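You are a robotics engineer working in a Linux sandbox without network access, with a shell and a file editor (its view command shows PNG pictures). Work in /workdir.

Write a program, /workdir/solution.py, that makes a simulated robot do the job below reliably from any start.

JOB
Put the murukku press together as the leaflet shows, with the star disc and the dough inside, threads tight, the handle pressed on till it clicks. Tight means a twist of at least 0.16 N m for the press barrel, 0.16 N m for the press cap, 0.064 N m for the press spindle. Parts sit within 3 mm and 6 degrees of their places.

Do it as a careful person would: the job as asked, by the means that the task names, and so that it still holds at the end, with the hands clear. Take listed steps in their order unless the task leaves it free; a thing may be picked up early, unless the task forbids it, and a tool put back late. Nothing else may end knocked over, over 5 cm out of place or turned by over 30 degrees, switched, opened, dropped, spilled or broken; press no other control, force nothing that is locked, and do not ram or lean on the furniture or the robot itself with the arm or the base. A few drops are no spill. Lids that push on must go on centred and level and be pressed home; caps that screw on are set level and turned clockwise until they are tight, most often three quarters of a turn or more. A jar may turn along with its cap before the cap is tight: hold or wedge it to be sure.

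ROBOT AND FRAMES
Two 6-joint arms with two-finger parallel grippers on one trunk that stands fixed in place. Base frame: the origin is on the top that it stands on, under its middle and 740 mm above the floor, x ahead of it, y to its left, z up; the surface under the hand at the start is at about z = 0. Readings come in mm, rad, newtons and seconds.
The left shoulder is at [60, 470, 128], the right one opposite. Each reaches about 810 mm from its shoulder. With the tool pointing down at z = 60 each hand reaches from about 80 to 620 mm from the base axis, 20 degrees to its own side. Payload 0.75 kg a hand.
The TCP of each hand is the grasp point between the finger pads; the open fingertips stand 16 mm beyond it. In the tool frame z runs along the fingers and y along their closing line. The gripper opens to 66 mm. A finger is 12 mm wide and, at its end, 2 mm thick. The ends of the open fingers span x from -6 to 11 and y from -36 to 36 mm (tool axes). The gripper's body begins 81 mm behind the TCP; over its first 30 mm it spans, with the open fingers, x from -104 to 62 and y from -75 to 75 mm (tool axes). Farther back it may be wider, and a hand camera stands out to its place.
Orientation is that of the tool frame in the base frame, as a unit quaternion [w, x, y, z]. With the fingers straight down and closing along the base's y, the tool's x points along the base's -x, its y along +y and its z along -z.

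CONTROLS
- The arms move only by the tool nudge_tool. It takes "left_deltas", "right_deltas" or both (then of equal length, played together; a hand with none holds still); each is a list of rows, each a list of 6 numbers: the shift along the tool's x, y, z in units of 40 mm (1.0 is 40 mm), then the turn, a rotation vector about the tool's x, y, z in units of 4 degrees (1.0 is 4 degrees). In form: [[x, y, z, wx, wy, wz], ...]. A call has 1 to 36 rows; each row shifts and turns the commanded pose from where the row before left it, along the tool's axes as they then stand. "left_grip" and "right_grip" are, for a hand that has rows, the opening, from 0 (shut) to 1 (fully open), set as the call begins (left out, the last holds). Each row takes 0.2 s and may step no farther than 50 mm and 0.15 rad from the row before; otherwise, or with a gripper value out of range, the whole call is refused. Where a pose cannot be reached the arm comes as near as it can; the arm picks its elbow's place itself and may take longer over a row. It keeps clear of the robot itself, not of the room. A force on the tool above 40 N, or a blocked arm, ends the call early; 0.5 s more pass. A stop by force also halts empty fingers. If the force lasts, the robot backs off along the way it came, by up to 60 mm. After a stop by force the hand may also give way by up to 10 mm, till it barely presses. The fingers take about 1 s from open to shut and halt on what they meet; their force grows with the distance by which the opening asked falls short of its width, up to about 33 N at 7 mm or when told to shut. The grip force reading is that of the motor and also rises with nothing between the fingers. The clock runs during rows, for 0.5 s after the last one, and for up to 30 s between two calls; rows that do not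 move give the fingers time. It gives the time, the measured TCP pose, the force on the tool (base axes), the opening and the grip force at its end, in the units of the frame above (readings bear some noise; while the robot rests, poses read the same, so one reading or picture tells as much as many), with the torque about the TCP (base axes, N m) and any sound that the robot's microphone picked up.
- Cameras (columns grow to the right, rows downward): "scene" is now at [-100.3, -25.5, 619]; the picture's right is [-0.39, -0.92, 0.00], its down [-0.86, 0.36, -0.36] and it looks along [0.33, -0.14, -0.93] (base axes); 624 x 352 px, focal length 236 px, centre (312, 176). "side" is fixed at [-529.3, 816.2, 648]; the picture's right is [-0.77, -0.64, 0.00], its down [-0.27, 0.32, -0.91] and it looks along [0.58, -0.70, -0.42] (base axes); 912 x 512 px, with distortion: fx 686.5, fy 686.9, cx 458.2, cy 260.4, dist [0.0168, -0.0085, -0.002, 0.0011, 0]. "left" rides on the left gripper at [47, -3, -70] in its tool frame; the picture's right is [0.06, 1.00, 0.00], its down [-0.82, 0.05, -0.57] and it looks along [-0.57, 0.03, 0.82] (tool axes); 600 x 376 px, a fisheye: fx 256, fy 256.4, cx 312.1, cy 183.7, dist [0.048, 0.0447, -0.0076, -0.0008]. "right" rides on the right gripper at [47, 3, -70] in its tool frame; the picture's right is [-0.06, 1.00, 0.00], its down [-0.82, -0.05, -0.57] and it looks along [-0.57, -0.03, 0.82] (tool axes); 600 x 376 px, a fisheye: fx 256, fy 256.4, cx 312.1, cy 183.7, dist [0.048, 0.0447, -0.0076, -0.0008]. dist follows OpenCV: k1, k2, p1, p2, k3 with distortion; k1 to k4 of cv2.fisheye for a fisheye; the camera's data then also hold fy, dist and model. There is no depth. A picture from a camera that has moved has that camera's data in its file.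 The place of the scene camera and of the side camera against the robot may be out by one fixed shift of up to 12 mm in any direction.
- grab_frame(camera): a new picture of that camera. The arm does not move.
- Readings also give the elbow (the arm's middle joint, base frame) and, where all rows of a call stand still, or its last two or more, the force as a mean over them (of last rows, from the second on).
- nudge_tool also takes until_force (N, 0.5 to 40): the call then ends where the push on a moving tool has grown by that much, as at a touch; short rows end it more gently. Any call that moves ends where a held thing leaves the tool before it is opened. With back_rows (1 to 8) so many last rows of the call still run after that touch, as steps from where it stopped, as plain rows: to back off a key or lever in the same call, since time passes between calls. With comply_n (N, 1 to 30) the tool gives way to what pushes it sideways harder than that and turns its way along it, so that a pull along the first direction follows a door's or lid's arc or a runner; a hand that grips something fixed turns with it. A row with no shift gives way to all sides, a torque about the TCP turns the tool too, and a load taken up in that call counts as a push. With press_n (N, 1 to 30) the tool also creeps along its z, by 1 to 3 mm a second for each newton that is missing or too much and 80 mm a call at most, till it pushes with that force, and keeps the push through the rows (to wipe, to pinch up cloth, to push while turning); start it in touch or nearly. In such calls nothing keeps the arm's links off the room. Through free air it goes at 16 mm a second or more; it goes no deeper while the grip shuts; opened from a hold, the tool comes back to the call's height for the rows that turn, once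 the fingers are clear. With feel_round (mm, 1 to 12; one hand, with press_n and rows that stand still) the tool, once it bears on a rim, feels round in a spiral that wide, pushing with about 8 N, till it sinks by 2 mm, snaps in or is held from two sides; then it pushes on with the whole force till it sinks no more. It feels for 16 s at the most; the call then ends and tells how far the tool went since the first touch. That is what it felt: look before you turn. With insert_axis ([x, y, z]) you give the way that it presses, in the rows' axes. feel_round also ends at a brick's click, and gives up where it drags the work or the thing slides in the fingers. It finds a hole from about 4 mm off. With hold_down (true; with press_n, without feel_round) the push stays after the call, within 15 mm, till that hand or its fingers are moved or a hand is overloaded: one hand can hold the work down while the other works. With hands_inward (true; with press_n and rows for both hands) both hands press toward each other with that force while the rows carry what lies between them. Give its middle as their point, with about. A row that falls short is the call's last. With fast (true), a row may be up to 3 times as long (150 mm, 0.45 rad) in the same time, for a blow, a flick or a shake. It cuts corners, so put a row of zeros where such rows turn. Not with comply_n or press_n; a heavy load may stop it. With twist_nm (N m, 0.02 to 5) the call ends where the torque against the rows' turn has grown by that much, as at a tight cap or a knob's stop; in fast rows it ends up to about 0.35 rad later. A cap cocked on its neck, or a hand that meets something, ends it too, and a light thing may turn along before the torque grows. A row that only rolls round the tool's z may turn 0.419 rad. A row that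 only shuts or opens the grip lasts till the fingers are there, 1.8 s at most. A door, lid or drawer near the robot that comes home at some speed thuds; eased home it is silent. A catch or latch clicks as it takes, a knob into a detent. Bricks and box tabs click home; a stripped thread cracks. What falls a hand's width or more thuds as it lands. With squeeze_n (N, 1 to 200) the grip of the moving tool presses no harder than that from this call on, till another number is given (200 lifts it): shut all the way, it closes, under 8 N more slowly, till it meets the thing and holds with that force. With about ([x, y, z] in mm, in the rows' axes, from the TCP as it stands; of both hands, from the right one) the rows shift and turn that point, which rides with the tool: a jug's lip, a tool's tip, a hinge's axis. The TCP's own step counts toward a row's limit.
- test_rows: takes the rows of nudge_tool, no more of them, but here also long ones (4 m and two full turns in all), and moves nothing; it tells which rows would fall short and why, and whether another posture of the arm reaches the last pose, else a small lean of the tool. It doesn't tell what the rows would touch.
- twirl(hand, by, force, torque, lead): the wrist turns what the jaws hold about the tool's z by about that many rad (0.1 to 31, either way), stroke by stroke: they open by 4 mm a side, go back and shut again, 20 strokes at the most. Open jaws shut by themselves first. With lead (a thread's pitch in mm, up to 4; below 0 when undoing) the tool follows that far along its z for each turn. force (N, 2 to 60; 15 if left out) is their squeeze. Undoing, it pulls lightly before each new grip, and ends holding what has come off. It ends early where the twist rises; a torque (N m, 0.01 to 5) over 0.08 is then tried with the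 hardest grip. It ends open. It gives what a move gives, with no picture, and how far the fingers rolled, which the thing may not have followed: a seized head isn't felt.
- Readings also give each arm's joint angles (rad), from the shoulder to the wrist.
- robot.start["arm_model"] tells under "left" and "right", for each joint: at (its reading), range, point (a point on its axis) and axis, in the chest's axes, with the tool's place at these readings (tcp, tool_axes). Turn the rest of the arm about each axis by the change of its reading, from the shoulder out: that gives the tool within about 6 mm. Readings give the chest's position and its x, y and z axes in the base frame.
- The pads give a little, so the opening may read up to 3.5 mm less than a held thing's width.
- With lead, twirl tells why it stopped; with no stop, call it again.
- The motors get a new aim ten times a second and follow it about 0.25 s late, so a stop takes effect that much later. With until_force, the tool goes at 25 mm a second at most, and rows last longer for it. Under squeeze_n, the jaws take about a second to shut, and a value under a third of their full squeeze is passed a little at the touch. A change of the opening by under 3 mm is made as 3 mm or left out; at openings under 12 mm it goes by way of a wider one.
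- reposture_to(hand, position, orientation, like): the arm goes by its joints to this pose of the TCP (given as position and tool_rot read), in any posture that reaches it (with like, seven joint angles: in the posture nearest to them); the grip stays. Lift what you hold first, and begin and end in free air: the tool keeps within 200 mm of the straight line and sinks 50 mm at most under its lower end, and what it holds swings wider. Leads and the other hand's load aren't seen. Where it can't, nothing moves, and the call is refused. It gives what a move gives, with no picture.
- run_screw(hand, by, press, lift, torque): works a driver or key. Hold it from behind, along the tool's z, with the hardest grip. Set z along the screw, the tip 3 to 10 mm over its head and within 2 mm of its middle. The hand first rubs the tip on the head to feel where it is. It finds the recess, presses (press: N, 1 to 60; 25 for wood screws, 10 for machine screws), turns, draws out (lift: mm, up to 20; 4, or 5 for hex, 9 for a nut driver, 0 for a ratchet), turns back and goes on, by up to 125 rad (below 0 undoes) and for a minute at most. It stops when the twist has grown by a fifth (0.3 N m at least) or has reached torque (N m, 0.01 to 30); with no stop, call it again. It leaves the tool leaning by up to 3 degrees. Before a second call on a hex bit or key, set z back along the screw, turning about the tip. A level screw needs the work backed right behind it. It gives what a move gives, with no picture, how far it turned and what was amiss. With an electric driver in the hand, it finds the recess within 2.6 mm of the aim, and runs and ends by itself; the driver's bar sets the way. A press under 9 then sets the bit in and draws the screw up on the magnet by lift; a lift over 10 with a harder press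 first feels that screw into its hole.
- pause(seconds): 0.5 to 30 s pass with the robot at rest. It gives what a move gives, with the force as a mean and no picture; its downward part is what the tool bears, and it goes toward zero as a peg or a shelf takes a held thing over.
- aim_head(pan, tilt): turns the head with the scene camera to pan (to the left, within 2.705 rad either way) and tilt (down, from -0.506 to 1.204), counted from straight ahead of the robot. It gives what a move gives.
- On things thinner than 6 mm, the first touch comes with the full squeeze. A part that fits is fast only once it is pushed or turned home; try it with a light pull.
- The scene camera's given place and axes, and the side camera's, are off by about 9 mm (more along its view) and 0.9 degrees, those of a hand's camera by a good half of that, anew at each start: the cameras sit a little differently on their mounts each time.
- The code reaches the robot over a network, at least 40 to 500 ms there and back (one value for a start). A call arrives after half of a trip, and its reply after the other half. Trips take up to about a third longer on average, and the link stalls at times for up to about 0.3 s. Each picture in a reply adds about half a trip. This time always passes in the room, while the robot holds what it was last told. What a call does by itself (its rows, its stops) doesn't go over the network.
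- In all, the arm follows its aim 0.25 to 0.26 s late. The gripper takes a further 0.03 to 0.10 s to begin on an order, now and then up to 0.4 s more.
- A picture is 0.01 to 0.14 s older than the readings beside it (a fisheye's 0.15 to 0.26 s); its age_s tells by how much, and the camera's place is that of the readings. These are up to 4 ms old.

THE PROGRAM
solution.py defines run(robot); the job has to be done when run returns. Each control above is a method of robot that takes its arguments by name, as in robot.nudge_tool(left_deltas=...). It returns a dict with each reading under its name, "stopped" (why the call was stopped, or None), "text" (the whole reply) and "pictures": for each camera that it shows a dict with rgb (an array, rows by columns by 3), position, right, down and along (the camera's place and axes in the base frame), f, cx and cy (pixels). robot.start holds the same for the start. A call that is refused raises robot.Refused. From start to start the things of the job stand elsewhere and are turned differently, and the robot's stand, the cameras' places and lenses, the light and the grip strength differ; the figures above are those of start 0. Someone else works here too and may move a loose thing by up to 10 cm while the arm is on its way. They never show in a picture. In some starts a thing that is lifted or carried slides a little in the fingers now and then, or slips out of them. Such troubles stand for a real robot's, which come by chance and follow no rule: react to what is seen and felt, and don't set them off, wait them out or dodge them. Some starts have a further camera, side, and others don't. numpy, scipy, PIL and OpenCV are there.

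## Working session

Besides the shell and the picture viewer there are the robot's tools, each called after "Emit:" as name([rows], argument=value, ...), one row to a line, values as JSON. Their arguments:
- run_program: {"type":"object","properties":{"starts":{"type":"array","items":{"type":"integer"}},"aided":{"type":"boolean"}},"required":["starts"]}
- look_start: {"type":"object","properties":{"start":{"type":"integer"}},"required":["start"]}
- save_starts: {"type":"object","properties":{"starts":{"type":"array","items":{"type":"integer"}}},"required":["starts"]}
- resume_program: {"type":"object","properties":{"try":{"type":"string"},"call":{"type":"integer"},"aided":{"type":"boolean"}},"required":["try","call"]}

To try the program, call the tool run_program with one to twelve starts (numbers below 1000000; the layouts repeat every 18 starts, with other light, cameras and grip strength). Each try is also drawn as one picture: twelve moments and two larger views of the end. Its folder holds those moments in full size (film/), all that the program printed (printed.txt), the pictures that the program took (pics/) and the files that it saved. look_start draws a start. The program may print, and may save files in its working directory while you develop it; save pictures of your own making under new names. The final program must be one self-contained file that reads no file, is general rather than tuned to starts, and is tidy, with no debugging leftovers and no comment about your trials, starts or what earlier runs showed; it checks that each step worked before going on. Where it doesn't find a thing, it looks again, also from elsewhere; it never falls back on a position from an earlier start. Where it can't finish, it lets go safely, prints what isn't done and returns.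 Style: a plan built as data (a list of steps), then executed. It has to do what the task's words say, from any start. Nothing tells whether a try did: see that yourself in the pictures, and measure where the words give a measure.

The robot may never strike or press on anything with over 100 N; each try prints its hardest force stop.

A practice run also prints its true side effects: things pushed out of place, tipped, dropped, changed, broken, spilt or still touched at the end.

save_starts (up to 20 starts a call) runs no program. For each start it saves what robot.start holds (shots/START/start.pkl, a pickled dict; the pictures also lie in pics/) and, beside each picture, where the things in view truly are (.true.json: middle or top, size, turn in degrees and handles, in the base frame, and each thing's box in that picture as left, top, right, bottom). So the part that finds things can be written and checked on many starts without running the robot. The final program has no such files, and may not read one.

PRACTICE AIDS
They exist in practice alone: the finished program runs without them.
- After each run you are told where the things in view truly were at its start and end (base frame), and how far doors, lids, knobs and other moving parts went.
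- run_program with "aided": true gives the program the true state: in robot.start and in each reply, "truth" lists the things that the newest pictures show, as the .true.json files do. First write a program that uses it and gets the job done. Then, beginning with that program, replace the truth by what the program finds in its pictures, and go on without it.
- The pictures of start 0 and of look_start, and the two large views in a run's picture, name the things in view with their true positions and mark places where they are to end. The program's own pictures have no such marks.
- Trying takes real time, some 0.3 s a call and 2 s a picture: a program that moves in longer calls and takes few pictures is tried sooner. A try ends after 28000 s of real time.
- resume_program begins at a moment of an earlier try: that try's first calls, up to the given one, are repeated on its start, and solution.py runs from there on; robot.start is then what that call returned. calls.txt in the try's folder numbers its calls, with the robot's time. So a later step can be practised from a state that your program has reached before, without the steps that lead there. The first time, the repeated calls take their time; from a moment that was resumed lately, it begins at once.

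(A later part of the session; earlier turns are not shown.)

```bash
cd /workdir && ls && wc -l src/*.py && cat src/70_job.py
```

```text
__pycache__
build.py
dev
mont.py
pics
runs
sheet.py
shots
solution.py
src
src_v1
src_v2
src_v3
src_v4
src_v5
start0
v
   181 src/10_head.py
   163 src/20_picture.py
   270 src/30_shapes.py
   225 src/40_belief.py
   416 src/50_world.py
   279 src/60_arm.py
   922 src/70_job.py
  2456 total
# ---------------------------------------------------------------------------------------------
# Skills
# ---------------------------------------------------------------------------------------------

class Part(typing.NamedTuple):
    """How a part is handled. Heights in the press are those of its underside over the table."""

    side: str           # the hand that fetches it, if it can
    grasp: float        # height of the TCP over its underside
    width: float
    squeeze: float
    lift: float         # straight up, to get it off where it stands
    support: str        # what it goes into or onto
    entry: float        # height at which it meets the support
    inside: float       # height below which it has surely gone in
    rest: float         # height at which it is let go, or begins to turn
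    home: float         # height at the end
    turns: float = 0    # of its thread, till it is tight
    twist: float = 0    # N m that it is tightened with


PARTS = {
    "ring": Part("right", 19, 60, 200, 15, "", 0, 0, 0, 0),
    "disc": Part("left", 10, 49, 15, 18, "ring", 23, 23, 23, 4),
    "barrel": Part("left", 95, 50, 200, 15, "ring", 15, 13, 11, 7, 2, 0.25),
    "dough": Part("left", 72, 36, 4, 20, "barrel", 112, 108, 59, 7),
    "piston": Part("right", 36, 14, 25, 15, "barrel", 112, 108, 81, 77),
    "cap": Part("right", 18, 58, 200, 15, "barrel", 112, 109, 106, 102, 2, 0.25),
    "spindle": Part("right", 86, 22, 200, 40, "cap", 128, 123.3, 121, 109, 3, 0.11),
    "handle": Part("right", 24, 17, 200, 28, "spindle", 210, 205, 199, 197),
}
# A part that has toppled is taken at one of these heights on its axis, where it has the width given.
WAISTS = {"ring": {2: 60}, "disc": {1.5: 49}, "barrel": {50: 50, 25: 50, 80: 50}, "dough": {32: 36, 20: 36},
          "piston": {9: 42}, "cap": {7.5: 58}, "spindle": {80: 22, 55: 7, 20: 7}, "handle": {6: 17}}
# These go so high on the press that a level hand can set them on; the others change hands to be righted.
SET_SIDEWAYS = "spindle", "handle"
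UNFIT = 100
YAWS = np.arange(-180, 180, 15) * DEG
WOUND = 2.9     # the wrist rolls this far to either side
CARRIED = 60    # lifted so far, a part clears all the low things on the table
BACK = Pose((-25, 0, 0))    # from there the hand's camera sees past what the fingers hold
PAD = Pose((3.8, 0, 0))     # the middle of the fingers' width


def bearings(thing):
    """The yaws, in a part's axes, at which the fingers can close on it."""
    play = {"ring": 35, "handle": 5}.get(thing.name, 180) * DEG
    return [yaw for yaw in YAWS if abs(wrap(yaw, np.pi)) < play]


def square(grasp):
    """Whether a tool pose in a part's axes points straight along the part."""
    return grasp.tilt > 165 * DEG


def crosswise(grasp):
    return grasp.tilt < 135 * DEG


def opening_for(width):
    return min(width + 26, 2.4 * width, 66)


def counter_grasps(thing, given, width):
    """The square grasps on a part that leave room for a hand which holds it at given, with some width."""
    part, giver = PARTS[thing.name], hand_shape(round(width))
    taker = hand_shape(round(opening_for(part.width)))
    takes = [hand_at(part.grasp * EZ, yaw) for yaw in bearings(thing)]
    gaps = [min(giver.gap(given.local(take @ taker.surface)), taker.gap(take.local(given @ giver.surface)))
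            for take in takes]
    return [takes[i] for i in np.argsort(gaps)[::-1][:4] if gaps[i] > 5]


def awkwardness(thing, grasp, width):
    """A cost for holding a part so; from UNFIT on it cannot be brought to its place with that hold."""
    if not crosswise(grasp):
        return 25 * (not square(grasp)) + 0.3 * abs(wrap(grasp.yaw, np.pi)) / DEG * (thing.name == "ring")
    if thing.name not in SET_SIDEWAYS:
        return 10 * abs(grasp.R[2, 2]) + UNFIT * (not counter_grasps(thing, grasp, width + 6))
    # The camera has to end up over the hand, and the hand must not point upward.
    low = PARTS[thing.name].grasp - grasp.p[2]
    return 30 * abs(grasp.R[2, 2]) + low / 2 + UNFIT * (grasp.R[2, 0] < 0 or grasp.R[2, 2] > 0.25 or low > 45)


def withdrawn(pose, distance):
    return drawn_back(pose, distance).raised(0.3 * distance)


def wedges():
    """Poses of the shut left fingers 1.5 mm before a wing, in the ring's axes, and their gaps to SWEEP."""
    fingers, face = Shape(0, hand_shape(0).solids[:6]), lattice(np.linspace(36, 62, 8), [-4], [2, 8, 14, 20])
    for yaw, lean, roll in itertools.product((135, 150, 165, 180, 195), (44, 48), (-90, 90)):
        R = hand_at((0, 0, 0), yaw * DEG, lean * DEG).R @ rot(roll * DEG * EZ)
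        pose = Pose((50, -4, 8) - R @ (3, 0, 16), R)
        while fingers.distance(pose.local(face)).min() < 1.5:
            pose = pose.shifted(-0.5 * EY)
        gap = SWEEP.gap(pose.raised(-107) @ hand_shape(0).surface)
        if gap > 4:
            yield pose, gap
            yield upright((0, 0, 0), np.pi) @ pose, gap


# The room that a hand needs to roll all the way round, with z up from its TCP.
SWEEP = Shape(0, [Tube(0, norm(np.maximum(abs(box.low), abs(box.high))[:2]), -box.high[2], -box.low[2])
                  for box in hand_shape(62).solids])
WEDGES = list(wedges())


class Job:
    """The skills that the plan calls on. Each can be called again after it has failed."""

    def __init__(self, robot):
        self.robot, self.world = robot, World(robot.start)
        self.arms = {side: Arm(robot, self.world, side) for side in SIDE}
        self.left, self.right, self.ring = self.arms["left"], self.arms["right"], self.world["ring"]
        self.wedged = None      # the left tool's pose in the ring's axes, while it holds the ring
        self.turned = {}        # how far each part that sits on its thread has been turned
        self.origins = {}       # where each part was taken from
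        self.pictures = {}      # the newest one of each camera
        self.taps = [38, 40, 42, 44, 44]    # the strokes still to be tried on the dough

    @property
    def press(self):
        return self.world.group(self.ring)

    def other(self, arm):
        return self.left if arm is self.right else self.right

    def holder(self, thing):
        return next((arm for arm in self.arms.values() if arm.hand.held is thing), None)

    def in_press(self, thing):
        return self.ring.pose.inv() @ thing.pose

    # Looking

    def look(self, camera, *sought, data=None):
        """Take a picture into the belief; gives the things that it confirms."""
        data = data or self.robot.grab_frame(camera=camera)["pictures"][camera]
        self.pictures[camera] = picture = self.world.develop(camera, data)
        self.world.take_stock(picture)
        return self.world.update(picture, sought)

    def watch(self, arm, thing):
        """Look with a hand's camera; the thing has to be about where it was thought to be."""
        before, thing.missed = thing.pose, False
        seen = self.look(arm.side, thing)
        if thing.missed or norm(thing.pose.p - before.p) > 20 or thing.pose.R[:, 2] @ before.R[:, 2] < 0.8:
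            raise Failed(f"the {thing.name} is not where it was")
        return thing in seen

    def survey(self):
        """Find the things, and learn the arms' errors from a few views of them."""
        self.look("scene", data=self.robot.start["pictures"]["scene"])
        for arm in self.arms.values():
            self.park(arm)
            self.look(arm.side)
        self.look("scene")
        for arm in (self.right, self.left):
            self.make_way(arm)
            self.go_near(arm, [(170, 130, 190)], (100, 120, 140))
            self.look(arm.side)

    def lookouts(self, thing):
        """Moves to one place after another from which a thing might be seen; yields the camera to use."""
        arms = sorted(self.arms.values(), key=lambda arm: arm.side != PARTS[thing.name].side)
        x, y, _ = thing.middle if thing.base else (150, 0, 0)
        for place in (None, (170, 130, 190), (90, 260, 230), (250, 280, 230)):
            for arm, yaws in itertools.product(arms, ((60, 90, 120), (-120, -90, -60))):
                try:
                    self.make_way(arm)
                    self.go_near(arm, [place or (x, SIDE[arm.side] * y, 160)], yaws, 0)
                except Failed:
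                    continue
                yield arm.side
            with contextlib.suppress(Failed):
                self.withdraw()
            thing.fallen = self.world.group(thing) == [thing] and not (self.left.hand.held or self.right.hand.held)
            yield "scene"

    def find(self, thing):
        """Look for a thing, from more and more places, until it is seen."""
        if thing.base is None or thing.missed:
            self.look("scene")
        cameras = self.lookouts(thing)
        while True:
            if thing.base and thing.fallen and not thing.missed:
                self.examine(thing)
            if thing.base and not thing.missed:
                return
            camera = next(cameras, None)
            if camera is None:
                raise Failed(f"the {thing.name} is nowhere to be seen")
            self.look(camera, thing)
            if thing.missed and thing.parent is self.world.belief:
                self.world.seek_again(thing, self.pictures[camera], 400)

    def examine(self, thing):
        """Tell from close by how a part lies that may have fallen; it counts as missed if it is not there."""
        height = max(95, SHAPES[thing.name].height + 45)
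        for _ in range(2):
            x, y, _ = thing.middle
            poses = [hand_at((x, y, height + rise), yaw, pitch * DEG)
                     for yaw in YAWS[::2] for rise, pitch in ((0, 0), (50, 0), (30, -25), (30, 25))]
            try:
                arm, pose = self.choose_arm(thing, {pose: [pose] for pose in poses}, width=lambda _: 66,
                                            penalty=lambda pose: pose.p[2] / 2 + 60 * (np.pi - pose.tilt))
            except Failed:
                return
            arm.grip(66)
            arm.travel(pose)
            self.look(arm.side)
            thing.missed = not self.world.seek_again(thing, self.pictures[arm.side], 200)
            if thing.missed or norm(thing.middle[:2] - (x, y)) < 40:
                break
        thing.fallen = thing.missed or thing.pose.tilt > 3 * DEG

    # Getting about

    def go_near(self, arm, places, yaws, within=25):
        """Go to one of some places, which are given for the left hand and mirrored for the right one."""
        sign = SIDE[arm.side]
        poses = [hand_at((x, sign * y, z), -sign * yaw * DEG) for x, y, z in places for yaw in yaws]
        if min(norm(pose.p - arm.hand.pose.p) for pose in poses) > within:
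            arm.travel(arm.choose({pose: [pose] for pose in poses}))

    def park(self, arm):
        if arm is self.left:
            self.unwedge()
        self.go_near(arm, [(150, 270, 230), (200, 330, 230)], (70, 100))

    def make_way(self, arm):
        """Free an arm for other work; the other one parks, unless it holds the ring."""
        if arm is self.left:
            self.unwedge()
            self.park(self.right)
        elif not self.wedged:
            self.park(self.left)

    def back_off(self, arm):
        """Draw back, or rise with a load, until the hand is in free air."""
        for _ in range(5):
            if arm.gaps(arm.links.read, self.world.obstacles(arm.hand)).min() > 15:
                break
            pose = arm.hand.pose
            arm.slide(pose.raised(20) if arm.hand.held else drawn_back(pose, 20), free=False)

    def choose_arm(self, thing, options, **terms):
        """The arm that can best take up one of some options near a part, and the key of that option."""
        for arm in sorted(self.arms.values(), key=lambda arm: arm.side != PARTS[thing.name].side):
            if any(arm.posture_for(poses[-1]) is not None for poses in options.values()):
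                self.make_way(arm)
                with contextlib.suppress(Failed):
                    return arm, arm.choose(options, **terms)
        raise Failed(f"neither hand can get at the {thing.name}")

    # Fetching and putting down

    def grasps(self, thing):
        """The tool poses, in a part's axes, that it can be taken with, and its width at each."""
        part, rest = PARTS[thing.name], thing.shape.rest
        if rest.tilt == 0:
            return {hand_at(part.grasp * EZ, yaw, pitch * DEG): part.width
                    for yaw in bearings(thing) for pitch in (0, 25, -25)}
        yaws = bearings(thing) if rest.tilt > 175 * DEG else np.array([0, np.pi]) + np.pi / 2 * (thing.name == "handle")
        return {rest.inv() @ hand_at(rest @ (height * EZ), yaw, pitch * DEG) @ PAD.inv(): width
                for height, width in WAISTS[thing.name].items() for yaw in yaws for pitch in (0, 15, -15, 30, -30)}

    def over_ground(self, pose, opening):
        """How far a tool has to draw back for its fingertips to clear the ground."""
        tips = pose @ lattice([-5, 11], np.outer([1, -1], [opening / 2 - 8, opening / 2, opening / 2 + 6]).ravel(), [16])
        return max((self.world.ground(tips) + 1 - tips[:, 2]).max() / max(-pose.R[2, 2], 0.1), 0)

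    def choose_grasp(self, thing):
        """The arm that can best take a part, the width it takes, and its pose at any distance from the grasp."""
        widths, most = self.grasps(thing), 8 if thing.name == "disc" else 15

        def shortfall(grasp):
            return self.over_ground(levelled(thing.pose @ grasp), opening_for(widths[grasp]))

        def goal(grasp, distance):
            return drawn_back(levelled(thing.pose @ grasp), distance + shortfall(grasp))

        costs = {grasp: awkwardness(thing, grasp, width) + 150 * abs((thing.pose @ grasp).R[2, 1]) + 2 * shortfall(grasp)
                 for grasp, width in widths.items() if shortfall(grasp) < most}
        options = {grasp: [goal(grasp, 0), goal(grasp, 45), goal(grasp, 0).raised(PARTS[thing.name].lift + 15)]
                   for grasp in costs}
        arm, grasp = self.choose_arm(thing, options, but=[thing], penalty=costs.get,
                                     width=lambda grasp: opening_for(widths[grasp]))
        return arm, widths[grasp], functools.partial(goal, grasp)

    def fetch(self, thing):
        """Have a part held so that it can be put into the press. Gives the arm that holds it."""
        arm = self.holder(thing) or self.pick_up(thing)
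        if awkwardness(thing, thing.own.inv(), arm.hand.width) >= UNFIT:
            self.put_aside(arm)
            raise Failed(f"the {thing.name} has to be taken another way")
        return self.hand_over(arm) if crosswise(thing.own) and thing.name not in SET_SIDEWAYS else arm
< truncated lines 325-613 >
...5, 4.5, 0.25)] * 2, [0])
        shifts, barrel, contrast = shifts[norm(shifts) < 4.5], self.world["barrel"], 0
        for picture, _ in self.views_into_press(self.world["dough"]):
            eye, feet = self.world.camera(picture).pose, barrel.top - barrel.shape.height * EZ + shifts[:, None]
            for light, dark, height in ((14.2, 15.6, 70), (19.4, 18, 66)):
                pixels = [picture.project(eye.local(feet + circle(radius, height, 48))) for radius in (light, dark)]
                tones = [np.log(4 + picture.sample(picture.tones[..., 0], at)) for at in pixels]
                contrast += np.tanh(5 * (tones[0] - tones[1])).mean(1)
        return shifts[np.argmax(contrast)]

    def tap(self, toward, length):
        """Reach down round the barrel and give it a short tap, so that the dough slides the other way."""
        barrel, around = self.world["barrel"], self.world.standing(self.press)

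        def goal(key, shift, rise=0):
            way, facing, pitch = key
            return hand_at(barrel.pose @ ((41 + rise) * EZ) + shift * heading(way), way + facing, pitch)

        def clear(way):
            swept = np.vstack([self.ring.pose.shifted(s * heading(way)) @ self.ring.shape.surface for s in (-7, 9)])
            return all(shape.gap(at.local(swept)) > 0 for shape, at in around)

        ways = filter(clear, toward + np.array([0, 20, -20, 40, -40]) * DEG)
        keys = itertools.product(ways, (np.pi / 2, -np.pi / 2), (10 * DEG, 25 * DEG))
        options = {key: [goal(key, -14), goal(key, 17), goal(key, 0, 92)] for key in keys}
        arm, key = self.choose_arm(self.world["dough"], options, but=self.press, width=lambda _: 66,
                                   penalty=lambda key: 60 * abs(key[0] - toward))
        arm.grip(66)
        arm.travel(goal(key, 0, 92))
        self.watch(arm, barrel)
        arm.settle(goal(key, 0, 92), 2, height=4)
        arm.slide(goal(key, 0))
        arm.slide(goal(key, -14), 5, free=False)
        start = arm.hand.pose
        arm.drive([arm.angles_for(start.shifted(share * length * heading(key[0]))) for share in (1, 0.4, 0.4)], False)
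        for shift, rise, pace in ((-8, 0, 5), (0, 0, 8), (0, 92, 12)):
            arm.slide(goal(key, shift, rise), pace, free=False)
        self.ring.unsettle(4, 4)

    def centre_dough(self):
        """The dough has some play in the barrel, and may have landed against its wall."""
        while norm(offset := self.dough_offset()) > 2.1:
            if not self.taps:
                print(f"The dough stays {norm(offset):.1f} mm off the middle.")
                return
            self.tap(np.arctan2(offset[1], offset[0]), self.taps.pop(0))

    def set_on(self, name):
        """Set a part level on its thread or peg. A hand that can turn it keeps hold of it."""
        part, thing = PARTS[name], self.world[name]
        if thing not in self.turned:
            arm = self.fetch(thing)
            goal = self.bring(arm, thing)
            self.world.heard = ""
            arm.slide(goal(part.rest), 4, free=False)
            arm.press(4)
            arm.press(4)
            self.check_depth(arm, thing)
            self.turned[thing] = 0.0
            if not self.can_turn(arm):
                self.leave(arm)

    def leave(self, arm):
        """Let go of a part that sits on its thread or peg, and rise clear of it."""
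        arm.press(0)
        thing = arm.hand.held
        part, slanting = PARTS[thing.name], not square(thing.own)
        self.let_go(arm, None if slanting else 66)
        self.expect_in_press(thing, 0.3)
        pose = arm.hand.pose
        arm.slide(drawn_back(pose, 50) if slanting else pose.raised(thing.shape.height + 20 - part.grasp), 8)

    # Screwing

    def wedge_pose(self, place, least=2):
        """Where, in the ring's axes, the shut left fingers best keep a wing from turning clockwise."""
        arm, rated = self.left, {}
        obstacles = self.world.standing(self.press + [self.world["barrel"]])
        for pose, gap in WEDGES:
            points = np.vstack([withdrawn(place @ pose, back) @ hand_shape(0).surface for back in (0, 40)])
            room = min(shape.gap(at.local(points)) for shape, at in obstacles)
            angles = arm.posture_for(place @ pose) if room > least else None
            if angles is not None and arm.posture_for(withdrawn(place @ pose, 40)) is not None:
                rated[pose] = min(room / 2, gap) - 20 * max(0.6 - angles[4], 0)
        return max(rated, key=rated.get, default=None)

    def wedge(self):
        """Have the left fingers stand before a wing of the ring."""
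        arm, ring = self.left, self.ring
        off = norm((ring.pose @ self.wedged).p - arm.hand.pose.p) if self.wedged else np.inf
        if off > 15:
            self.unwedge()
            pose = self.wedge_pose(ring.pose)
            if pose is None:
                raise Failed("no room to hold the ring's wing")
            arm.grip(0, 10)
            arm.travel(withdrawn(ring.pose @ pose, 40))
            ring.unsettle(2, 5)
            self.watch(arm, ring)
            self.wedged = pose
            arm.reach(withdrawn(ring.pose @ pose, 15), 1.5, height=2)
            self.watch(arm, ring)
        if off > 5:
            arm.reach(ring.pose @ self.wedged, 1.5, pace=6)

    def unwedge(self):
        if self.wedged:
            self.wedged, pose = None, self.left.hand.pose
            aside = 8 * unit(np.cross(pose.p - self.ring.pose.p, EZ))
            self.left.slide(withdrawn(pose, 40).shifted(aside), free=False)

    def grip_in_press(self, thing, roll):
        """Take a centred grip from above on a part in the press, at about a given roll of the wrist."""
        arm, grasp = self.right, PARTS[thing.name].grasp

        def along(yaw):
            return yaw + wrap(thing.pose.yaw - yaw, np.pi) * bool(thing.shape.period)

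        if arm.hand.width < 64:
            arm.grip(66)
        angles = arm.posture_over(thing.top + 20 * EZ, roll)
        if angles is not None:
            yaw = arm.pose_at(angles).yaw
            angles[5] -= (along(yaw) - yaw) * arm.clockwise
        arm.travel(angles)
        self.watch(arm, thing)
        yaw = along(arm.hand.pose.yaw)
        arm.settle(hand_at(thing.top + 20 * EZ, yaw), 1.5, height=3)
        arm.reach(hand_at(thing.pose @ (grasp * EZ), yaw), 1.3, pace=6)
        self.take_hold(arm, thing, PARTS[thing.name].width)

    def stroke(self, thing):
        """Turn the held part as far as the wrist goes. Tells if the full twist was met."""
        arm, part = self.right, PARTS[thing.name]
        needed, resisted = 2 * np.pi * part.turns, False
        while (room := WOUND - arm.links.read[5] * arm.clockwise) > 0.1:
            # This also slackens the wrist, for the twist is counted from the start of each turn.
            arm.press(4)
            start, loose = arm.links.read[5], needed - 0.45 - self.turned[thing]
            slow = resisted or loose < 0.15
            angle = min(room, 1.25 if slow else loose)
            stopped = arm.turn(angle, 0.035 if slow else 0.15, (part.rest - part.home) * angle / needed,
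                               twist_nm=part.twist if slow else part.twist / 2)
            self.turned[thing] += (arm.links.read[5] - start) * arm.clockwise
            if stopped and "torque" not in stopped:
                raise Failed("the right hand met something")
            if stopped and slow:
                return True
            resisted = bool(stopped)
        return False

    def tighten(self, name):
        """Turn a part down its thread, stroke by stroke, while the left hand holds the ring."""
        arm, part, thing = self.right, PARTS[name], self.world[name]
        needed = 2 * np.pi * part.turns
        self.set_on(name)
        while self.turned[thing] < needed + 2.5 * np.pi:
            if self.wedged:
                self.look("left")
            self.wedge()
            if arm.hand.held is None:
                self.grip_in_press(thing, -WOUND * arm.clockwise)
            tight = self.stroke(thing)
            if tight and self.turned[thing] < needed - 0.7:
                break
            self.leave(arm)
            if tight:
                return
        self.take_off(thing)
        raise Failed(f"the {name} did not take its thread")

    def take_off(self, thing):
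        """Undo a part that jams or spins idly, and lift it off its thread."""
        arm, part = self.right, PARTS[thing.name]
        left = min(self.turned[thing], 2 * np.pi * part.turns) + 0.5
        while left > 0.1:
            if arm.hand.held:
                self.leave(arm)
            self.grip_in_press(thing, WOUND * arm.clockwise)
            angle = min(left, 2 * WOUND)
            arm.turn(-angle, 0.15, (part.home - part.rest) * angle / (2 * np.pi * part.turns))
            left -= angle
            self.turned[thing] = max(left - 0.5, 0)
        del self.turned[thing]
        arm.slide(arm.hand.pose.raised(part.entry - part.rest + 12), 4, free=False)

    # The handle

    def push(self, forces):
        """Bear down harder and harder. Tells if something was heard to snap home."""
        for force in forces:
            if "snap" not in self.world.heard:
                self.right.press(force)
        return "snap" in self.world.heard

    def press_home(self, name):
        """Press the handle on, in line with the ring's wings, till it clicks."""
        arm, thing = self.right, self.world[name]
        self.set_on(name)
        if "snap" not in self.world.heard:
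            self.wedge()
            if arm.hand.held is None:
                self.grip_in_press(thing, 0)
            for _ in range(3):
                self.look("left")
                skew = wrap(self.in_press(thing).yaw, np.pi)
                if abs(skew) > 2 * DEG and "snap" not in self.world.heard:
                    arm.turn(skew, max(abs(skew) / 8, 0.02))
                    self.look("right")
                else:
                    break
            self.push((7, 10, 13))
        if arm.hand.held:
            self.leave(arm)
        if "snap" not in self.world.heard:
            # The bar would slide through the grip, so the shut fingertips do the rest.
            def goal(rise, yaw):
                return hand_at(thing.top + (16 + rise) * EZ, thing.pose.yaw + yaw) @ PAD.inv()

            yaw = arm.choose({yaw: [goal(12, yaw)] for yaw in (np.pi / 2, -np.pi / 2)}, self.press, lambda _: 0)
            arm.slide(Pose(goal(12, yaw).p, arm.hand.pose.R))
            arm.travel(goal(12, yaw))
            self.watch(arm, thing)
            arm.grip(0)
            arm.reach(goal(4, yaw), pace=5)
            arm.slide(goal(-1, yaw), 3, free=False)
            snapped = self.push((5, 10, 15, 19, 23, 27, 31, 35))
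            arm.press(0)
            arm.slide(arm.hand.pose.raised(15), 6)
            arm.grip(66)
            if not snapped:
                raise Failed(f"the {name} did not click")
        thing.loosen(spread(0.5, 1.5, 1, 3))
        self.inspect(thing)

    # Ending, and getting over trouble

    def withdraw(self):
        for arm in (self.right, self.left):
            self.park(arm)

    def lose(self, thing):
        """A part has to be sought, and may lie anyhow."""
        x, y, _ = middle = thing.middle
        thing.put(upright((x, y, self.world.ground(middle[None])[0]), thing.pose.yaw), spread(6, 6, 3))
        thing.as_found = thing.missed = thing.fallen = True
        thing.enclosed = False
        self.turned.pop(thing, None)

    def note_drop(self, arm):
        """A part that slipped out over the press may have fallen into its place."""
        thing = arm.hand.release()
        part = PARTS[thing.name]
        if part.support and norm(self.in_press(thing).p[:2]) < 25:
            self.expect_in_press(thing, 1.5)
            if part.turns or thing.name == "handle":
                self.turned.setdefault(thing, 0.0)
            arm.grip(66)
            self.back_off(arm)
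            if self.sits(thing):
                return
        self.lose(thing)
        arm.grip(66)

    def recover(self, afresh):
        """Get both hands into free air and see how things stand; afresh, a held part is put down too."""
        for arm in self.arms.values():
            arm.shun_choice()
            if arm.hand.lost_hold:
                self.note_drop(arm)
            elif arm.hand.held in self.turned:
                self.leave(arm)
        self.unwedge()
        for arm in sorted(self.arms.values(), key=lambda arm: bool(arm.hand.held)):
            self.back_off(arm)
        self.look("scene")
        for arm in self.arms.values():
            if afresh and (thing := arm.hand.held):
                self.make_way(arm)
                self.put_aside(arm)
                thing.fallen = not arm.hand.held

    def give_up(self):
        """Put down whatever is still held, and take the hands away."""
        for arm in self.arms.values():
            with contextlib.suppress(Failed, self.robot.Refused):
                if arm.hand.held:
                    self.put_aside(arm)
                self.park(arm)


# ---------------------------------------------------------------------------------------------
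# The plan
# ---------------------------------------------------------------------------------------------

PLAN = [
    ("find the parts", Job.survey),
    ("stand the ring where both hands reach it", Job.make_room),
    ("lay the star disc into the ring", Job.put_in, "disc"),
    ("set the barrel into the ring", Job.set_on, "barrel"),
    ("tighten the barrel", Job.tighten, "barrel"),
    ("put the dough into the barrel", Job.put_in, "dough"),
    ("have the dough stand in the middle", Job.centre_dough),
    ("put the piston onto the dough", Job.put_in, "piston"),
    ("set the cap onto the barrel", Job.set_on, "cap"),
    ("tighten the cap", Job.tighten, "cap"),
    ("set the spindle into the cap", Job.set_on, "spindle"),
    ("tighten the spindle", Job.tighten, "spindle"),
    ("set the handle onto the spindle", Job.set_on, "handle"),
    ("press the handle on till it clicks", Job.press_home, "handle"),
    ("take the hands away", Job.withdraw),
]
ATTEMPTS = 10


def carry_out(job, title, skill, *arguments):
    """Do one step of the plan, trying again after trouble. Tells if it was done."""
    for attempt in range(1, ATTEMPTS + 1):
        try:
            skill(job, *arguments)
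            return True
        except (Failed, job.robot.Refused) as trouble:
            print(f"{title}: {trouble}")
            with contextlib.suppress(Failed, job.robot.Refused):
                job.recover(afresh=attempt % 4 == 0)
    return False


def run(robot):
    job = Job(robot)
    for number, step in enumerate(PLAN):
        if not carry_out(job, *step):
            job.give_up()
            print("Not done:", "; ".join(title for title, *_ in PLAN[number:]))
            return
    print("The press is assembled.")
```

```bash
cd /workdir && cat src/60_arm.py && cat dev/hook.py && cat dev/e_tap.py
```

```text
# ---------------------------------------------------------------------------------------------
# Motion
# ---------------------------------------------------------------------------------------------

def row(a, b):
    """The nudge_tool row from one commanded pose to the next."""
    step = a.step_to(b)
    return [float(v) for v in np.r_[step[:3] @ a.R / 40, step[3:] @ a.R / (4 * DEG)]]


def eased(length, pace):
    """Shares of a way, row by row, that begin and end gently."""
    count = int(np.ceil(length / pace * np.pi / 2)) + 1
    return (1 - np.cos(np.pi * np.arange(1, count + 1) / count)) / 2


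class Arm:
    """Moves one hand to true poses.

    A joint rests off its command by gravity and friction. That lag, after turning up and after
    turning down, is added to the command; what remains is corrected from the readings.
    """

    LAG = np.array([[-5.5, 3, 4, -2, -1.5, -3.5], [5.5, 0, 17, 2, 1.5, 3.5]]) / 1000
    LAG_PER_METRE = np.outer([10, 55], np.eye(6)[1]) / 1000
    STIFFNESS = np.array([43, 265, 227, 10, 37, 10]) * 1000
    LARGE = np.arange(6) < 3

    def __init__(self, robot, world, side):
        self.robot, self.world, self.side = robot, world, side
        self.hand = world.hands[side]
        self.links = self.hand.links
        self.clockwise = self.links.clockwise
        self.reply = robot.start
        self.choice, self.shunned = None, []     # the pose chosen last, and those that led to trouble
        self.lose_step()

    def lag(self, angles):
        points = self.links.forward(angles)[1]
        return self.LAG + self.LAG_PER_METRE * norm((points[4] - points[1])[:2]) / 1000

    def lose_step(self):
        """The command has been set to the measured pose; the next free moves show it more exactly."""
        self.command = self.links.read - np.clip(0, *self.lag(self.links.read))

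    def take_in(self, reply):
        self.reply = reply
        self.world.heard += reply["text"].partition("heard:")[2]
        for hand in self.world.hands.values():
            hand.take_readings(reply)

    def send(self, commands, **options):
        """Play joint commands as rows; tells why they were stopped, if so."""
        poses = [self.links.forward(command)[0] for command in [self.command, *commands]]
        rows, stopped = [row(a, b) for a, b in zip(poses, poses[1:])], None
        while rows and not stopped:
            self.take_in(self.robot.nudge_tool(**{self.side + "_deltas": rows[:36]}, **options))
            rows, stopped = rows[36:], self.reply["stopped"]
            self.command = commands[len(commands) - len(rows) - 1]
            if stopped:
                self.lose_step()
            elif "out of reach" in self.reply["text"]:
                self.regain_step()
                raise Failed(f"the {self.side} arm fell short")
        if "left the tool" in (stopped or ""):
            self.hand.held_width = np.inf
        if self.hand.lost_hold:
            raise Failed(f"the {self.hand.held.name} slipped out of the {self.side} hand")
        return stopped

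    def regain_step(self):
        """Command the arm to where it is."""
        position, orientation, angles = (self.reply[f"{self.side}_{key}"] for key in ("position", "tool_rot", "joint angles"))
        self.command = self.links.read
        with contextlib.suppress(self.robot.Refused):
            self.take_in(self.robot.reposture_to(hand=self.side, position=position, orientation=orientation, like=angles))

    def angles_for(self, pose, near=None):
        """The joint readings at which the tool truly has this pose, or None."""
        links = self.links
        near = links.read if near is None else near
        angles = links.inverse((pose @ self.hand.own.inv()).shifted(-links.shift), near + links.offsets)
        if angles is None:
            return None
        angles = angles - links.offsets
        inside = (angles > links.limits[:, 0] + 0.05) & (angles < links.limits[:, 1] - 0.05)
        plain = angles[2] > 0.28 and abs(angles[3]) < 2.5 and angles[4] > 0.2
        return angles if inside.all() and plain else None

    def posture_for(self, pose):
        """As angles_for, but whatever the posture is now."""
        guess = self.links.guess(pose.shifted(-self.links.shift))
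        return None if guess is None else self.angles_for(pose, guess - self.links.offsets)

    def posture_over(self, point, roll=0.0):
        """Joint readings for the fingers straight down at a point, with a given roll of the wrist."""
        dx, dy = (point - self.links.points[0])[:2]
        angles = self.posture_for(hand_at(point, np.arctan2(dy, dx)))
        return None if angles is None else np.r_[angles[:5], roll]

    def pose_at(self, angles):
        return self.links.forward(angles + self.links.offsets)[0].shifted(self.links.shift) @ self.hand.own

    def drive(self, path, free=True):
        """Go through a list of joint readings. Unless free, something may hold the tool back."""
        links, commands = self.links, [self.command]
        start = turned_at = links.read
        way = np.zeros(6)
        for angles in path:
            turning = abs(angles - turned_at) > 0.0008
            way[turning] = np.sign(angles - turned_at)[turning]
            turned_at = np.where(turning, angles, turned_at)
            up, down = self.lag(angles)
            commands.append(np.where(way > 0, angles - up, np.where(way < 0, angles - down, commands[-1])))
        if free:
            # Left at the verge of sliding, the large joints would creep on.
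            commands += [commands[-1]] * 2 + [np.where(self.LARGE, angles - (up + down) / 2, commands[-1])]
        stopped = self.send(commands[1:])
        if stopped or (free and norm(np.array(self.reply[self.side + "_force"])) > 12):
            raise Failed(f"the {self.side} hand met something")
        if free:
            miss = links.read - path[-1]
            trust = np.where((abs(links.read - start) > 0.03) | (abs(miss) > 0.012), 0.85, 0.6)
            self.command = self.command + miss * trust * (way != 0)

    def press(self, force, rows=3):
        """Bear down where the tool is, with no push to any side."""
        angles = self.links.read
        (up, down), J = self.lag(angles), self.links.rates(angles)[1]
        wrench = np.r_[self.reply[self.side + "_force"], 1000 * np.array(self.reply[self.side + "_torque"])]
        goal = angles - (up + down) / 2
        goal[1:3] = (self.command + wrench @ J / self.STIFFNESS)[1:3]
        goal[1] += (force > 0 and wrench[2] < 2) * (down - up)[1] / 2
        goal -= force * J[2] / self.STIFFNESS
        rows = max(rows, int(norm(goal - self.command) / 0.03))
        self.send([*np.linspace(self.command, goal, rows + 1)[1:], goal, goal])

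    def turn(self, angle, pace, sink=0.0, **options):
        """Roll the tool clockwise and lower it by sink on the way."""
        change = np.zeros(6)
        change[1], change[5] = -sink / self.links.rates(self.links.read)[1][2, 1], self.clockwise * angle
        count = int(np.ceil(abs(angle) / pace))
        return self.send(np.linspace(self.command, self.command + change, count + 1)[1:], **options)

    def slide(self, goal, pace=12, free=True):
        """Go straight to a pose."""
        start = self.hand.pose
        step, path = start.step_to(goal), [self.links.read]
        for share in eased(max(norm(step[:3]), norm(step[3:]) * pace / 0.11), pace):
            path.append(self.angles_for(start.moved(step * share), path[-1]))
            if path[-1] is None:
                raise Failed(f"the {self.side} arm cannot reach {goal.p.round()}")
        self.drive(path[1:], free)

    def settle(self, goal, within=1.0, tip=(0, 0, 0), height=1.5):
        """Bring the tool, or a point that rides with it, to a pose closely. Gives the miss."""
        for attempt in range(9):
            pose = self.hand.pose
            step, lever = pose.step_to(goal), pose.R @ tip
            miss = step[:3] + np.cross(step[3:], lever)
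            slack = 1 + attempt / 4
            coarse = (abs(miss[2]) > height * slack or norm(miss[:2]) > 3.5 * slack
                      or norm(step[3:5]) > 1.2 * DEG * slack or abs(miss[:2] @ pose.R[:2, 2]) > within * slack)
            turned = abs(step[5]) > 1.2 * DEG
            if attempt == 8 or not (coarse or turned or norm(miss[:2]) > within):
                return miss
            # The large joints stick, so the wrist takes over what is too fine for them.
            J = self.links.rates(self.links.read + self.links.offsets)[1]
            J[:3] += np.cross(J[3:].T, lever).T
            weights = np.array([1, 1, 0.7, 40, 40, 20])
            J, wanted = J * weights[:, None], np.r_[miss, step[3:]] * weights
            turn = np.linalg.solve(J.T @ J + np.eye(6), J.T @ wanted)
            used = abs(turn) > np.array([3, 3, 3, 0, 0, 12]) / 1000
            used &= coarse | ~self.LARGE
            turn[:] = 0
            turn[used] = np.linalg.solve(J[:, used].T @ J[:, used] + np.eye(used.sum()), J[:, used].T @ wanted)
            self.drive([self.links.read + turn * share for share in eased(norm(miss), 6)])

    def reach(self, goal, within=1.0, pace=12, **tolerances):
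        self.slide(goal, pace)
        return self.settle(goal, within, **tolerances)

    def grip(self, width, squeeze=200):
        self.send([self.command], **{self.side + "_grip": min(width / 66, 1.0), "squeeze_n": squeeze})
        self.send([self.command] * 2)
        return self.hand.width

    def gaps(self, angles, obstacles, width=None):
        """Distances of hand, forearm and load from the table and from each obstacle."""
        hand, pose = self.hand, self.pose_at(angles)
        points = pose @ hand_shape(round(hand.width if width is None else width)).surface
        joints = self.links.forward(angles + self.links.offsets)[1] + self.links.shift
        forearm = np.linspace(joints[2], joints[4], 10)[:, None] + 35 * np.vstack([np.eye(3), -np.eye(3)])
        points = np.vstack([points, *forearm])
        if hand.held:
            points = np.vstack([points, pose @ hand.held.own @ hand.held.shape.surface])
        return np.array([points[:, 2].min()] + [shape.gap(at.local(points)) for shape, at in obstacles])

    def strain(self, angles, roll=None):
        """A cost for a posture with the wrist wrung, nearly straight, or far from a given roll."""
        rolled = angles[5]
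        return (3 * abs(angles[3]) + 40 * max(0.5 - angles[4], angles[4] - 2.0, 0) + 200 * max(abs(rolled) - 2.92, 0)
                + (2 * abs(rolled) + abs(rolled - self.links.read[5]) if roll is None else 3 * abs(rolled - roll)))

    def choose(self, options, but=(), width=lambda key: None, roll=None, penalty=lambda key: 0):
        """Of some options, each a list of tool poses, the key of that with most room and least strain."""
        obstacles, best, chosen = self.world.obstacles(self.hand, but), np.inf, None
        for key in sorted(options, key=penalty):
            if penalty(key) > best:
                break
            postures = [self.posture_for(pose) for pose in options[key]]
            if all(angles is not None for angles in postures):
                gaps = np.min([self.gaps(angles, obstacles, width(key)) for angles in postures], axis=0)
                steps = [options[key][0].step_to(pose) for pose in self.shunned]
                cost = (penalty(key) + self.strain(postures[0], roll) + (np.maximum(25 - gaps, 0) ** 2).sum() / 12
                        + 20 * sum(norm(step[:3]) < 8 and norm(step[3:]) < 20 * DEG for step in steps))
                if gaps[0] > -2 and gaps[1:].min() > 0.5 and cost < best:
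                    best, chosen = cost, key
        if chosen is None:
            raise Failed(f"no room for the {self.side} hand")
        self.choice = options[chosen][0]
        return chosen

    def shun_choice(self):
        if self.choice:
            self.shunned.append(self.choice)
        self.choice = None

    def has_room(self, pose, room):
        angles = self.posture_for(pose)
        return angles is not None and self.gaps(angles, self.world.obstacles(self.hand)).min() > room

    def between(self, a, b):
        """Joint readings row by row from a to b."""
        poses = [self.links.forward(a + (b - a) * share)[0] for share in np.linspace(0, 1, 5)]
        steps = np.array([p.step_to(q) for p, q in zip(poses, poses[1:])])
        length = 4 * max(norm(steps[:, :3]).max() / 32, norm(steps[:, 3:]).max() / 0.125)
        return [a + (b - a) * share for share in eased(length, 1)]

    def travel(self, goal, margin=15):
        """Go to a pose, or to joint readings, by the shortest route that keeps clear of everything."""
        goal = self.posture_for(goal) if isinstance(goal, Pose) else goal
        if goal is None:
            raise Failed(f"the {self.side} arm does not reach so far")
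        obstacles, start = self.world.obstacles(self.hand), self.links.read

        nodes = {("start", 0): start, ("goal", 0): goal}
        for (end, _), angles in list(nodes.items()):
            pose = self.pose_at(angles)
            nodes |= {(end, rise): self.angles_for(pose.raised(rise), angles) for rise in (25, 55, 90, 130, 180)}
            if pose.tilt < 160 * DEG:
                nodes |= {(end, -back): self.angles_for(drawn_back(pose, back), angles) for back in (50, 110)}
        for x, y, z in itertools.product((-40, 130, 220), (130, 250), (170, 260)):
            nodes["via", x, y, z] = self.posture_over(np.array([x, SIDE[self.side] * y, z]), (start[5] + goal[5]) / 2)
        places = {key: self.pose_at(angles).p for key, angles in nodes.items() if angles is not None}
        ups, downs, vias = ([key for key in places if key[0] == kind] for kind in ("start", "goal", "via"))
        routes = [list(dict.fromkeys([("start", 0), up, *via, down, ("goal", 0)]))
                  for up in ups for down in downs for via in [()] + [(v,) for v in vias]]
        routes.sort(key=lambda route: sum(norm(places[a] - places[b]) + 30 for a, b in zip(route, route[1:])))
        ends = {key: self.gaps(nodes[key], obstacles).min() for key in (("start", 0), ("goal", 0))}

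        @functools.lru_cache(maxsize=None)
        def lack(a, b):
            """How much a leg comes nearer than it should; close to a tight end less is asked."""
            worst = 0.0
            for angles in self.between(nodes[a], nodes[b])[::-1]:
                place = self.pose_at(angles).p
                asked = min([margin] + [gap - 2 + 0.2 * norm(place - places[key]) for key, gap in ends.items()])
                worst = max(worst, asked - self.gaps(angles, obstacles).min())
                if worst > 0.6 * margin:
                    break
            return worst

        for allowed in (0, 0.3 * margin, 0.6 * margin):
            for route in routes:
                legs = list(zip(route, route[1:]))
                if all(lack(a, b) <= allowed for a, b in legs):
                    return self.drive([angles for a, b in legs for angles in self.between(nodes[a], nodes[b])])
        raise Failed(f"no clear way for the {self.side} hand to {places['goal', 0].round()}")
import io as _io, os as _os, pickle as _pk, time as _time, traceback as _tb, builtins as _bi
_TN={'press foot ring':'ring','star disc':'disc','roll of dough':'dough','press piston':'piston','press barrel':'barrel','press cap':'cap','press spindle':'spindle','press handle':'handle','steel saucer':'saucer','spindle holder':'spindle holder','disc holder':'disc holder'}
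np.set_printoptions(precision=1,suppress=True,linewidth=200)
class _P(_pk.Pickler):
    def persistent_id(s,o):
        if isinstance(o,type) and globals().get(o.__name__) is o: return ('c',o.__name__)
        if isinstance(o,Squashed): return ('q',float(o.scale[1]))
        if isinstance(o,Toppled): return ('t',next((k,toppled(k).index(o)) for k in LANDINGS if o.solids is SHAPES[k].solids))
        if isinstance(o,Shape): return ('s',next((k for k,v in SHAPES.items() if v is o),None))
        if isinstance(o,Sight): return ('s',None)
        if isinstance(o,Recorder): return ('r',0)
class _U(_pk.Unpickler):
    def persistent_load(s,i): return globals()[i[1]] if i[0]=='c' else SHAPES.get(i[1]) if i[0]=='s' else Squashed(SHAPES['dough'],i[1]) if i[0]=='q' else (toppled(i[1])[0] if isinstance(i[1],str) else toppled(i[1][0])[i[1][1]]) if i[0]=='t' else s.robot
def dump(o,f):
    with open(f,'wb') as h: _P(h).dump(o)
def load(f,robot=None):
    u=_U(open(f,'rb')); u.robot=robot; return u.load()
class Recorder:
    def __init__(s,robot): s.real=robot; s.start=robot.start; s.Refused=robot.Refused; s.n=0; s.t=0; s.truth={}; s.log=open('calls.log','w'); s.note(robot.start); s.calls=[]
    def note(s,r):
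        T=r.get('truth') or []
        for t in (T['things'] if isinstance(T,dict) else T):
            if t['name'] in _TN: s.truth[_TN[t['name']]]=(s.n,t)
    def __getattr__(s,name):
        def f(**k):
            try: r=getattr(s.real,name)(**k)
            except s.Refused as e: s.log.write(f'REFUSED {name} {e}\n'); raise
            s.n+=1; s.note(r); a={kk:(len(v) if 'deltas' in kk else np.round(v,2).tolist() if isinstance(v,(list,float)) else v) for kk,v in k.items()}
            h=k.get('hand') or ('left' if 'left_deltas' in k else 'right'); s.t=r.get('time_s') or s.t
            keep={kk:v for kk,v in r.items() if kk not in('pictures','text','truth')}; s.calls.append((s.n,name,k,keep))
            known=('time_s','chest','head pan','left_','right_','left joints','right joints')
            extra=' | '.join(l for l in r['text'].split('\n') if l and not l.startswith(known)) if name!='grab_frame' else ''
            if name!='grab_frame':
                s.log.write(f"{s.n} {name[:5]} {str(a).replace('_deltas','').replace(chr(39),'')} t={r.get('time_s')} "+' '.join(f"{kk[0]}={r.get(h+'_'+kk)}".replace(', ',',') for kk in ('position','force','torque','width','gripper_force') if h+'_'+kk in r)+f" {extra}\n"); s.log.flush()
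            return r
        return f
REC=None
_SIGHTS={}; _MATCH={}
_ee=Sight.edge_evidence
def _ee2(self,reach): _SIGHTS[self.thing.name]=self; return _ee(self,reach)
Sight.edge_evidence=_ee2
_se=Sight.search
def _se2(self,c):
    r=_se(self,c); _MATCH.setdefault(self.thing.name,[]).append((r[1],self.coverage)); return r
Sight.search=_se2
def _short(n): return n[:4]+'H'*('holder' in n)
_update=World.update
def _logged_update(self,picture,sought=()):
    if REC is None: return _update(self,picture,sought)
    _os.makedirs('looks',exist_ok=True); name=f'looks/{REC.n:03d}_{picture.camera}'
    maps,picture.maps=picture.maps,{}
    t,c=picture.tones,picture.colour; picture.tones=picture.colour=None
    dump((self,picture,[t.name for t in sought]),name+'.pkl'); picture.maps,picture.tones,picture.colour=maps,t,c
    _SIGHTS.clear(); _MATCH.clear(); was={t:t.own for t in self.known()}
    cam=self.camera(picture); before=cam.pose; found=_update(self,picture,sought); d=before.step_to(cam.pose)
    im=cv2.resize((255*(picture.rgb[...,::-1]/255.)**.8).astype(np.uint8),None,fx=2,fy=2,interpolation=cv2.INTER_CUBIC)
    o=[]
    for t in found:
        s=_SIGHTS[t.name]
        for u in picture.project((cam.pose.inv()@t.pose)@s.X): cv2.circle(im,tuple(int(v) for v in np.round(u*2+.5)),1,(0,255,0),-1)
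        n,T=REC.truth.get(t.name,(-1,None)); e=''
        if n==REC.n and 'holder' not in t.name and t.name!='saucer': e='['+','.join(f'{v:.1f}' for v in t.pose@(T['size'][2]/2*EZ)-T['centre'])+']'
        mv=was[t].step_to(t.own); big=norm(mv[:3])>4 or norm(mv[3:])>3*DEG
        o.append(f"{_short(t.name)}:{s.fitting:.2f}{e}"+(f"MOVED{mv[:3].round().astype(int).tolist()}{(mv[3:]/DEG).round().astype(int).tolist()}".replace(' ','') if big else ''))
    cv2.imwrite(name+'.jpg',im)
    miss=[f"{_short(n)}(m{m[-1][0]:.2f},c{m[-1][1]:.1f}{',f%.2f'%_SIGHTS[n].fitting if n in _SIGHTS else ''}){'!'*self[n].missed}" for n,m in _MATCH.items() if n in self.things and self[n] not in found]
    REC.log.write(f"   LOOK {name[6:]} d={norm(d[:3]):.1f}/{norm(d[3:])/DEG:.1f} {' '.join(o)}{' MISS '+' '.join(miss) if miss else ''}\n"); REC.log.flush()
    return found
World.update=_logged_update
def note(*a):
    REC.log.write(f'>>> @{REC.n} '+' '.join(map(str,a))+'\n'); REC.log.flush()
def say(*a):
    _bi.print(f'@{REC.n}',*[x if 'Traceback' in str(x) or 'File' in str(x) else str(x)[:90] for x in a]); note(*a)
print=say
def ty(*names): return ' '.join(f"{n[:4]}@{REC.truth[n][0]} {[int(v) for v in REC.truth[n][1]['centre'][:2]]} yaw{REC.truth[n][1]['yaw']:.0f} z{REC.truth[n][1]['foot_top_z'][0]:.0f} t{REC.truth[n][1]['tilt']}" for n in names if n in REC.truth)
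def _traced(name):
    f=getattr(Job,name)
    def g(self,*a,**k):
        r=f(self,*a,**k); W=self.world
        t=next((W[x] if isinstance(x,str) else x for x in a if isinstance(x,(str,Thing))),None)
        e=f"{t.name} est{self.in_press(t).p} t{t.pose.tilt/DEG:.1f} y{self.in_press(t).yaw/DEG:.0f} turned={self.turned.get(t,0):.2f}" if t else ''
        note(name,e,'|',ty(*dict.fromkeys([t.name if t else 'ring','ring']))); return r
    setattr(Job,name,g)
for _n in ('make_room','pick_up','examine','fetch','bring','inspect','set_on','grip_in_press','stroke','tighten','press_home','take_off'):
    _traced(_n)
_so=Job.star_offset
def _so2(self,p):
    r=_so(self,p); note('star',round(r,2)); return r
Job.star_offset=_so2
_carry_out=carry_out
def carry_out(job,title,*a):
    pics,job.pictures=job.pictures,{}; dump((job,[s[0] for s in PLAN].index(title)),f'state_{REC.n}.pkl'); job.pictures=pics; note('STEP',title,f't={REC.t} cpu={_time.process_time():.0f}')
    return _carry_out(job,title,*a)
_run=run
RESUME=None
def run(robot):
    global REC
    REC=robot=Recorder(robot)
    try:
        if RESUME:
            job,first=load(RESUME,robot); REC.n=int(RESUME.split('_')[-1][:-4])
            for step in PLAN[first:]:
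                if not carry_out(job,*step): job.give_up(); say('GAVE UP'); break
        else: _run(robot)
        note('END',f't={REC.t} cpu={_time.process_time():.0f}')
    except Exception:
        say(_tb.format_exc()[-700:])
    finally:
        _pk.dump(REC.calls,open('calls.pkl','wb'))
def _tr(n): return np.array(REC.truth[n][1]['centre'],float)
def _exp(job):
    rng=np.random.default_rng(int(abs(job.ring.pose.p[0]*100)))
    off=job.dough_offset(); t0=_tr('dough')-_tr('barrel')
    for L in (38,38,42,34,38,42,38,34):
        a=np.arctan2(off[1],off[0]) if norm(off)>1.2 else rng.uniform(-3.14,3.14); d=heading(a); M=np.array([d,np.cross(EZ,d)]); b0=_tr('barrel')
        try: job.tap(a,L)
        except Failed as e: say(e); job.recover(False)
        new=job.dough_offset(); t1=_tr('dough')-_tr('barrel')
        note('TAP',L,'dir',round(a/DEG),'est',M@off,M@new,'true',M@t0,M@t1,'slid %.1f %.1f'%((off-new)@d,(t0-t1)@d),'press',M@(_tr('barrel')-b0),'tilt',REC.truth['barrel'][1]['tilt'])
        off,t0=new,t1
PLAN[6:]=[('experiment',_exp)]
```

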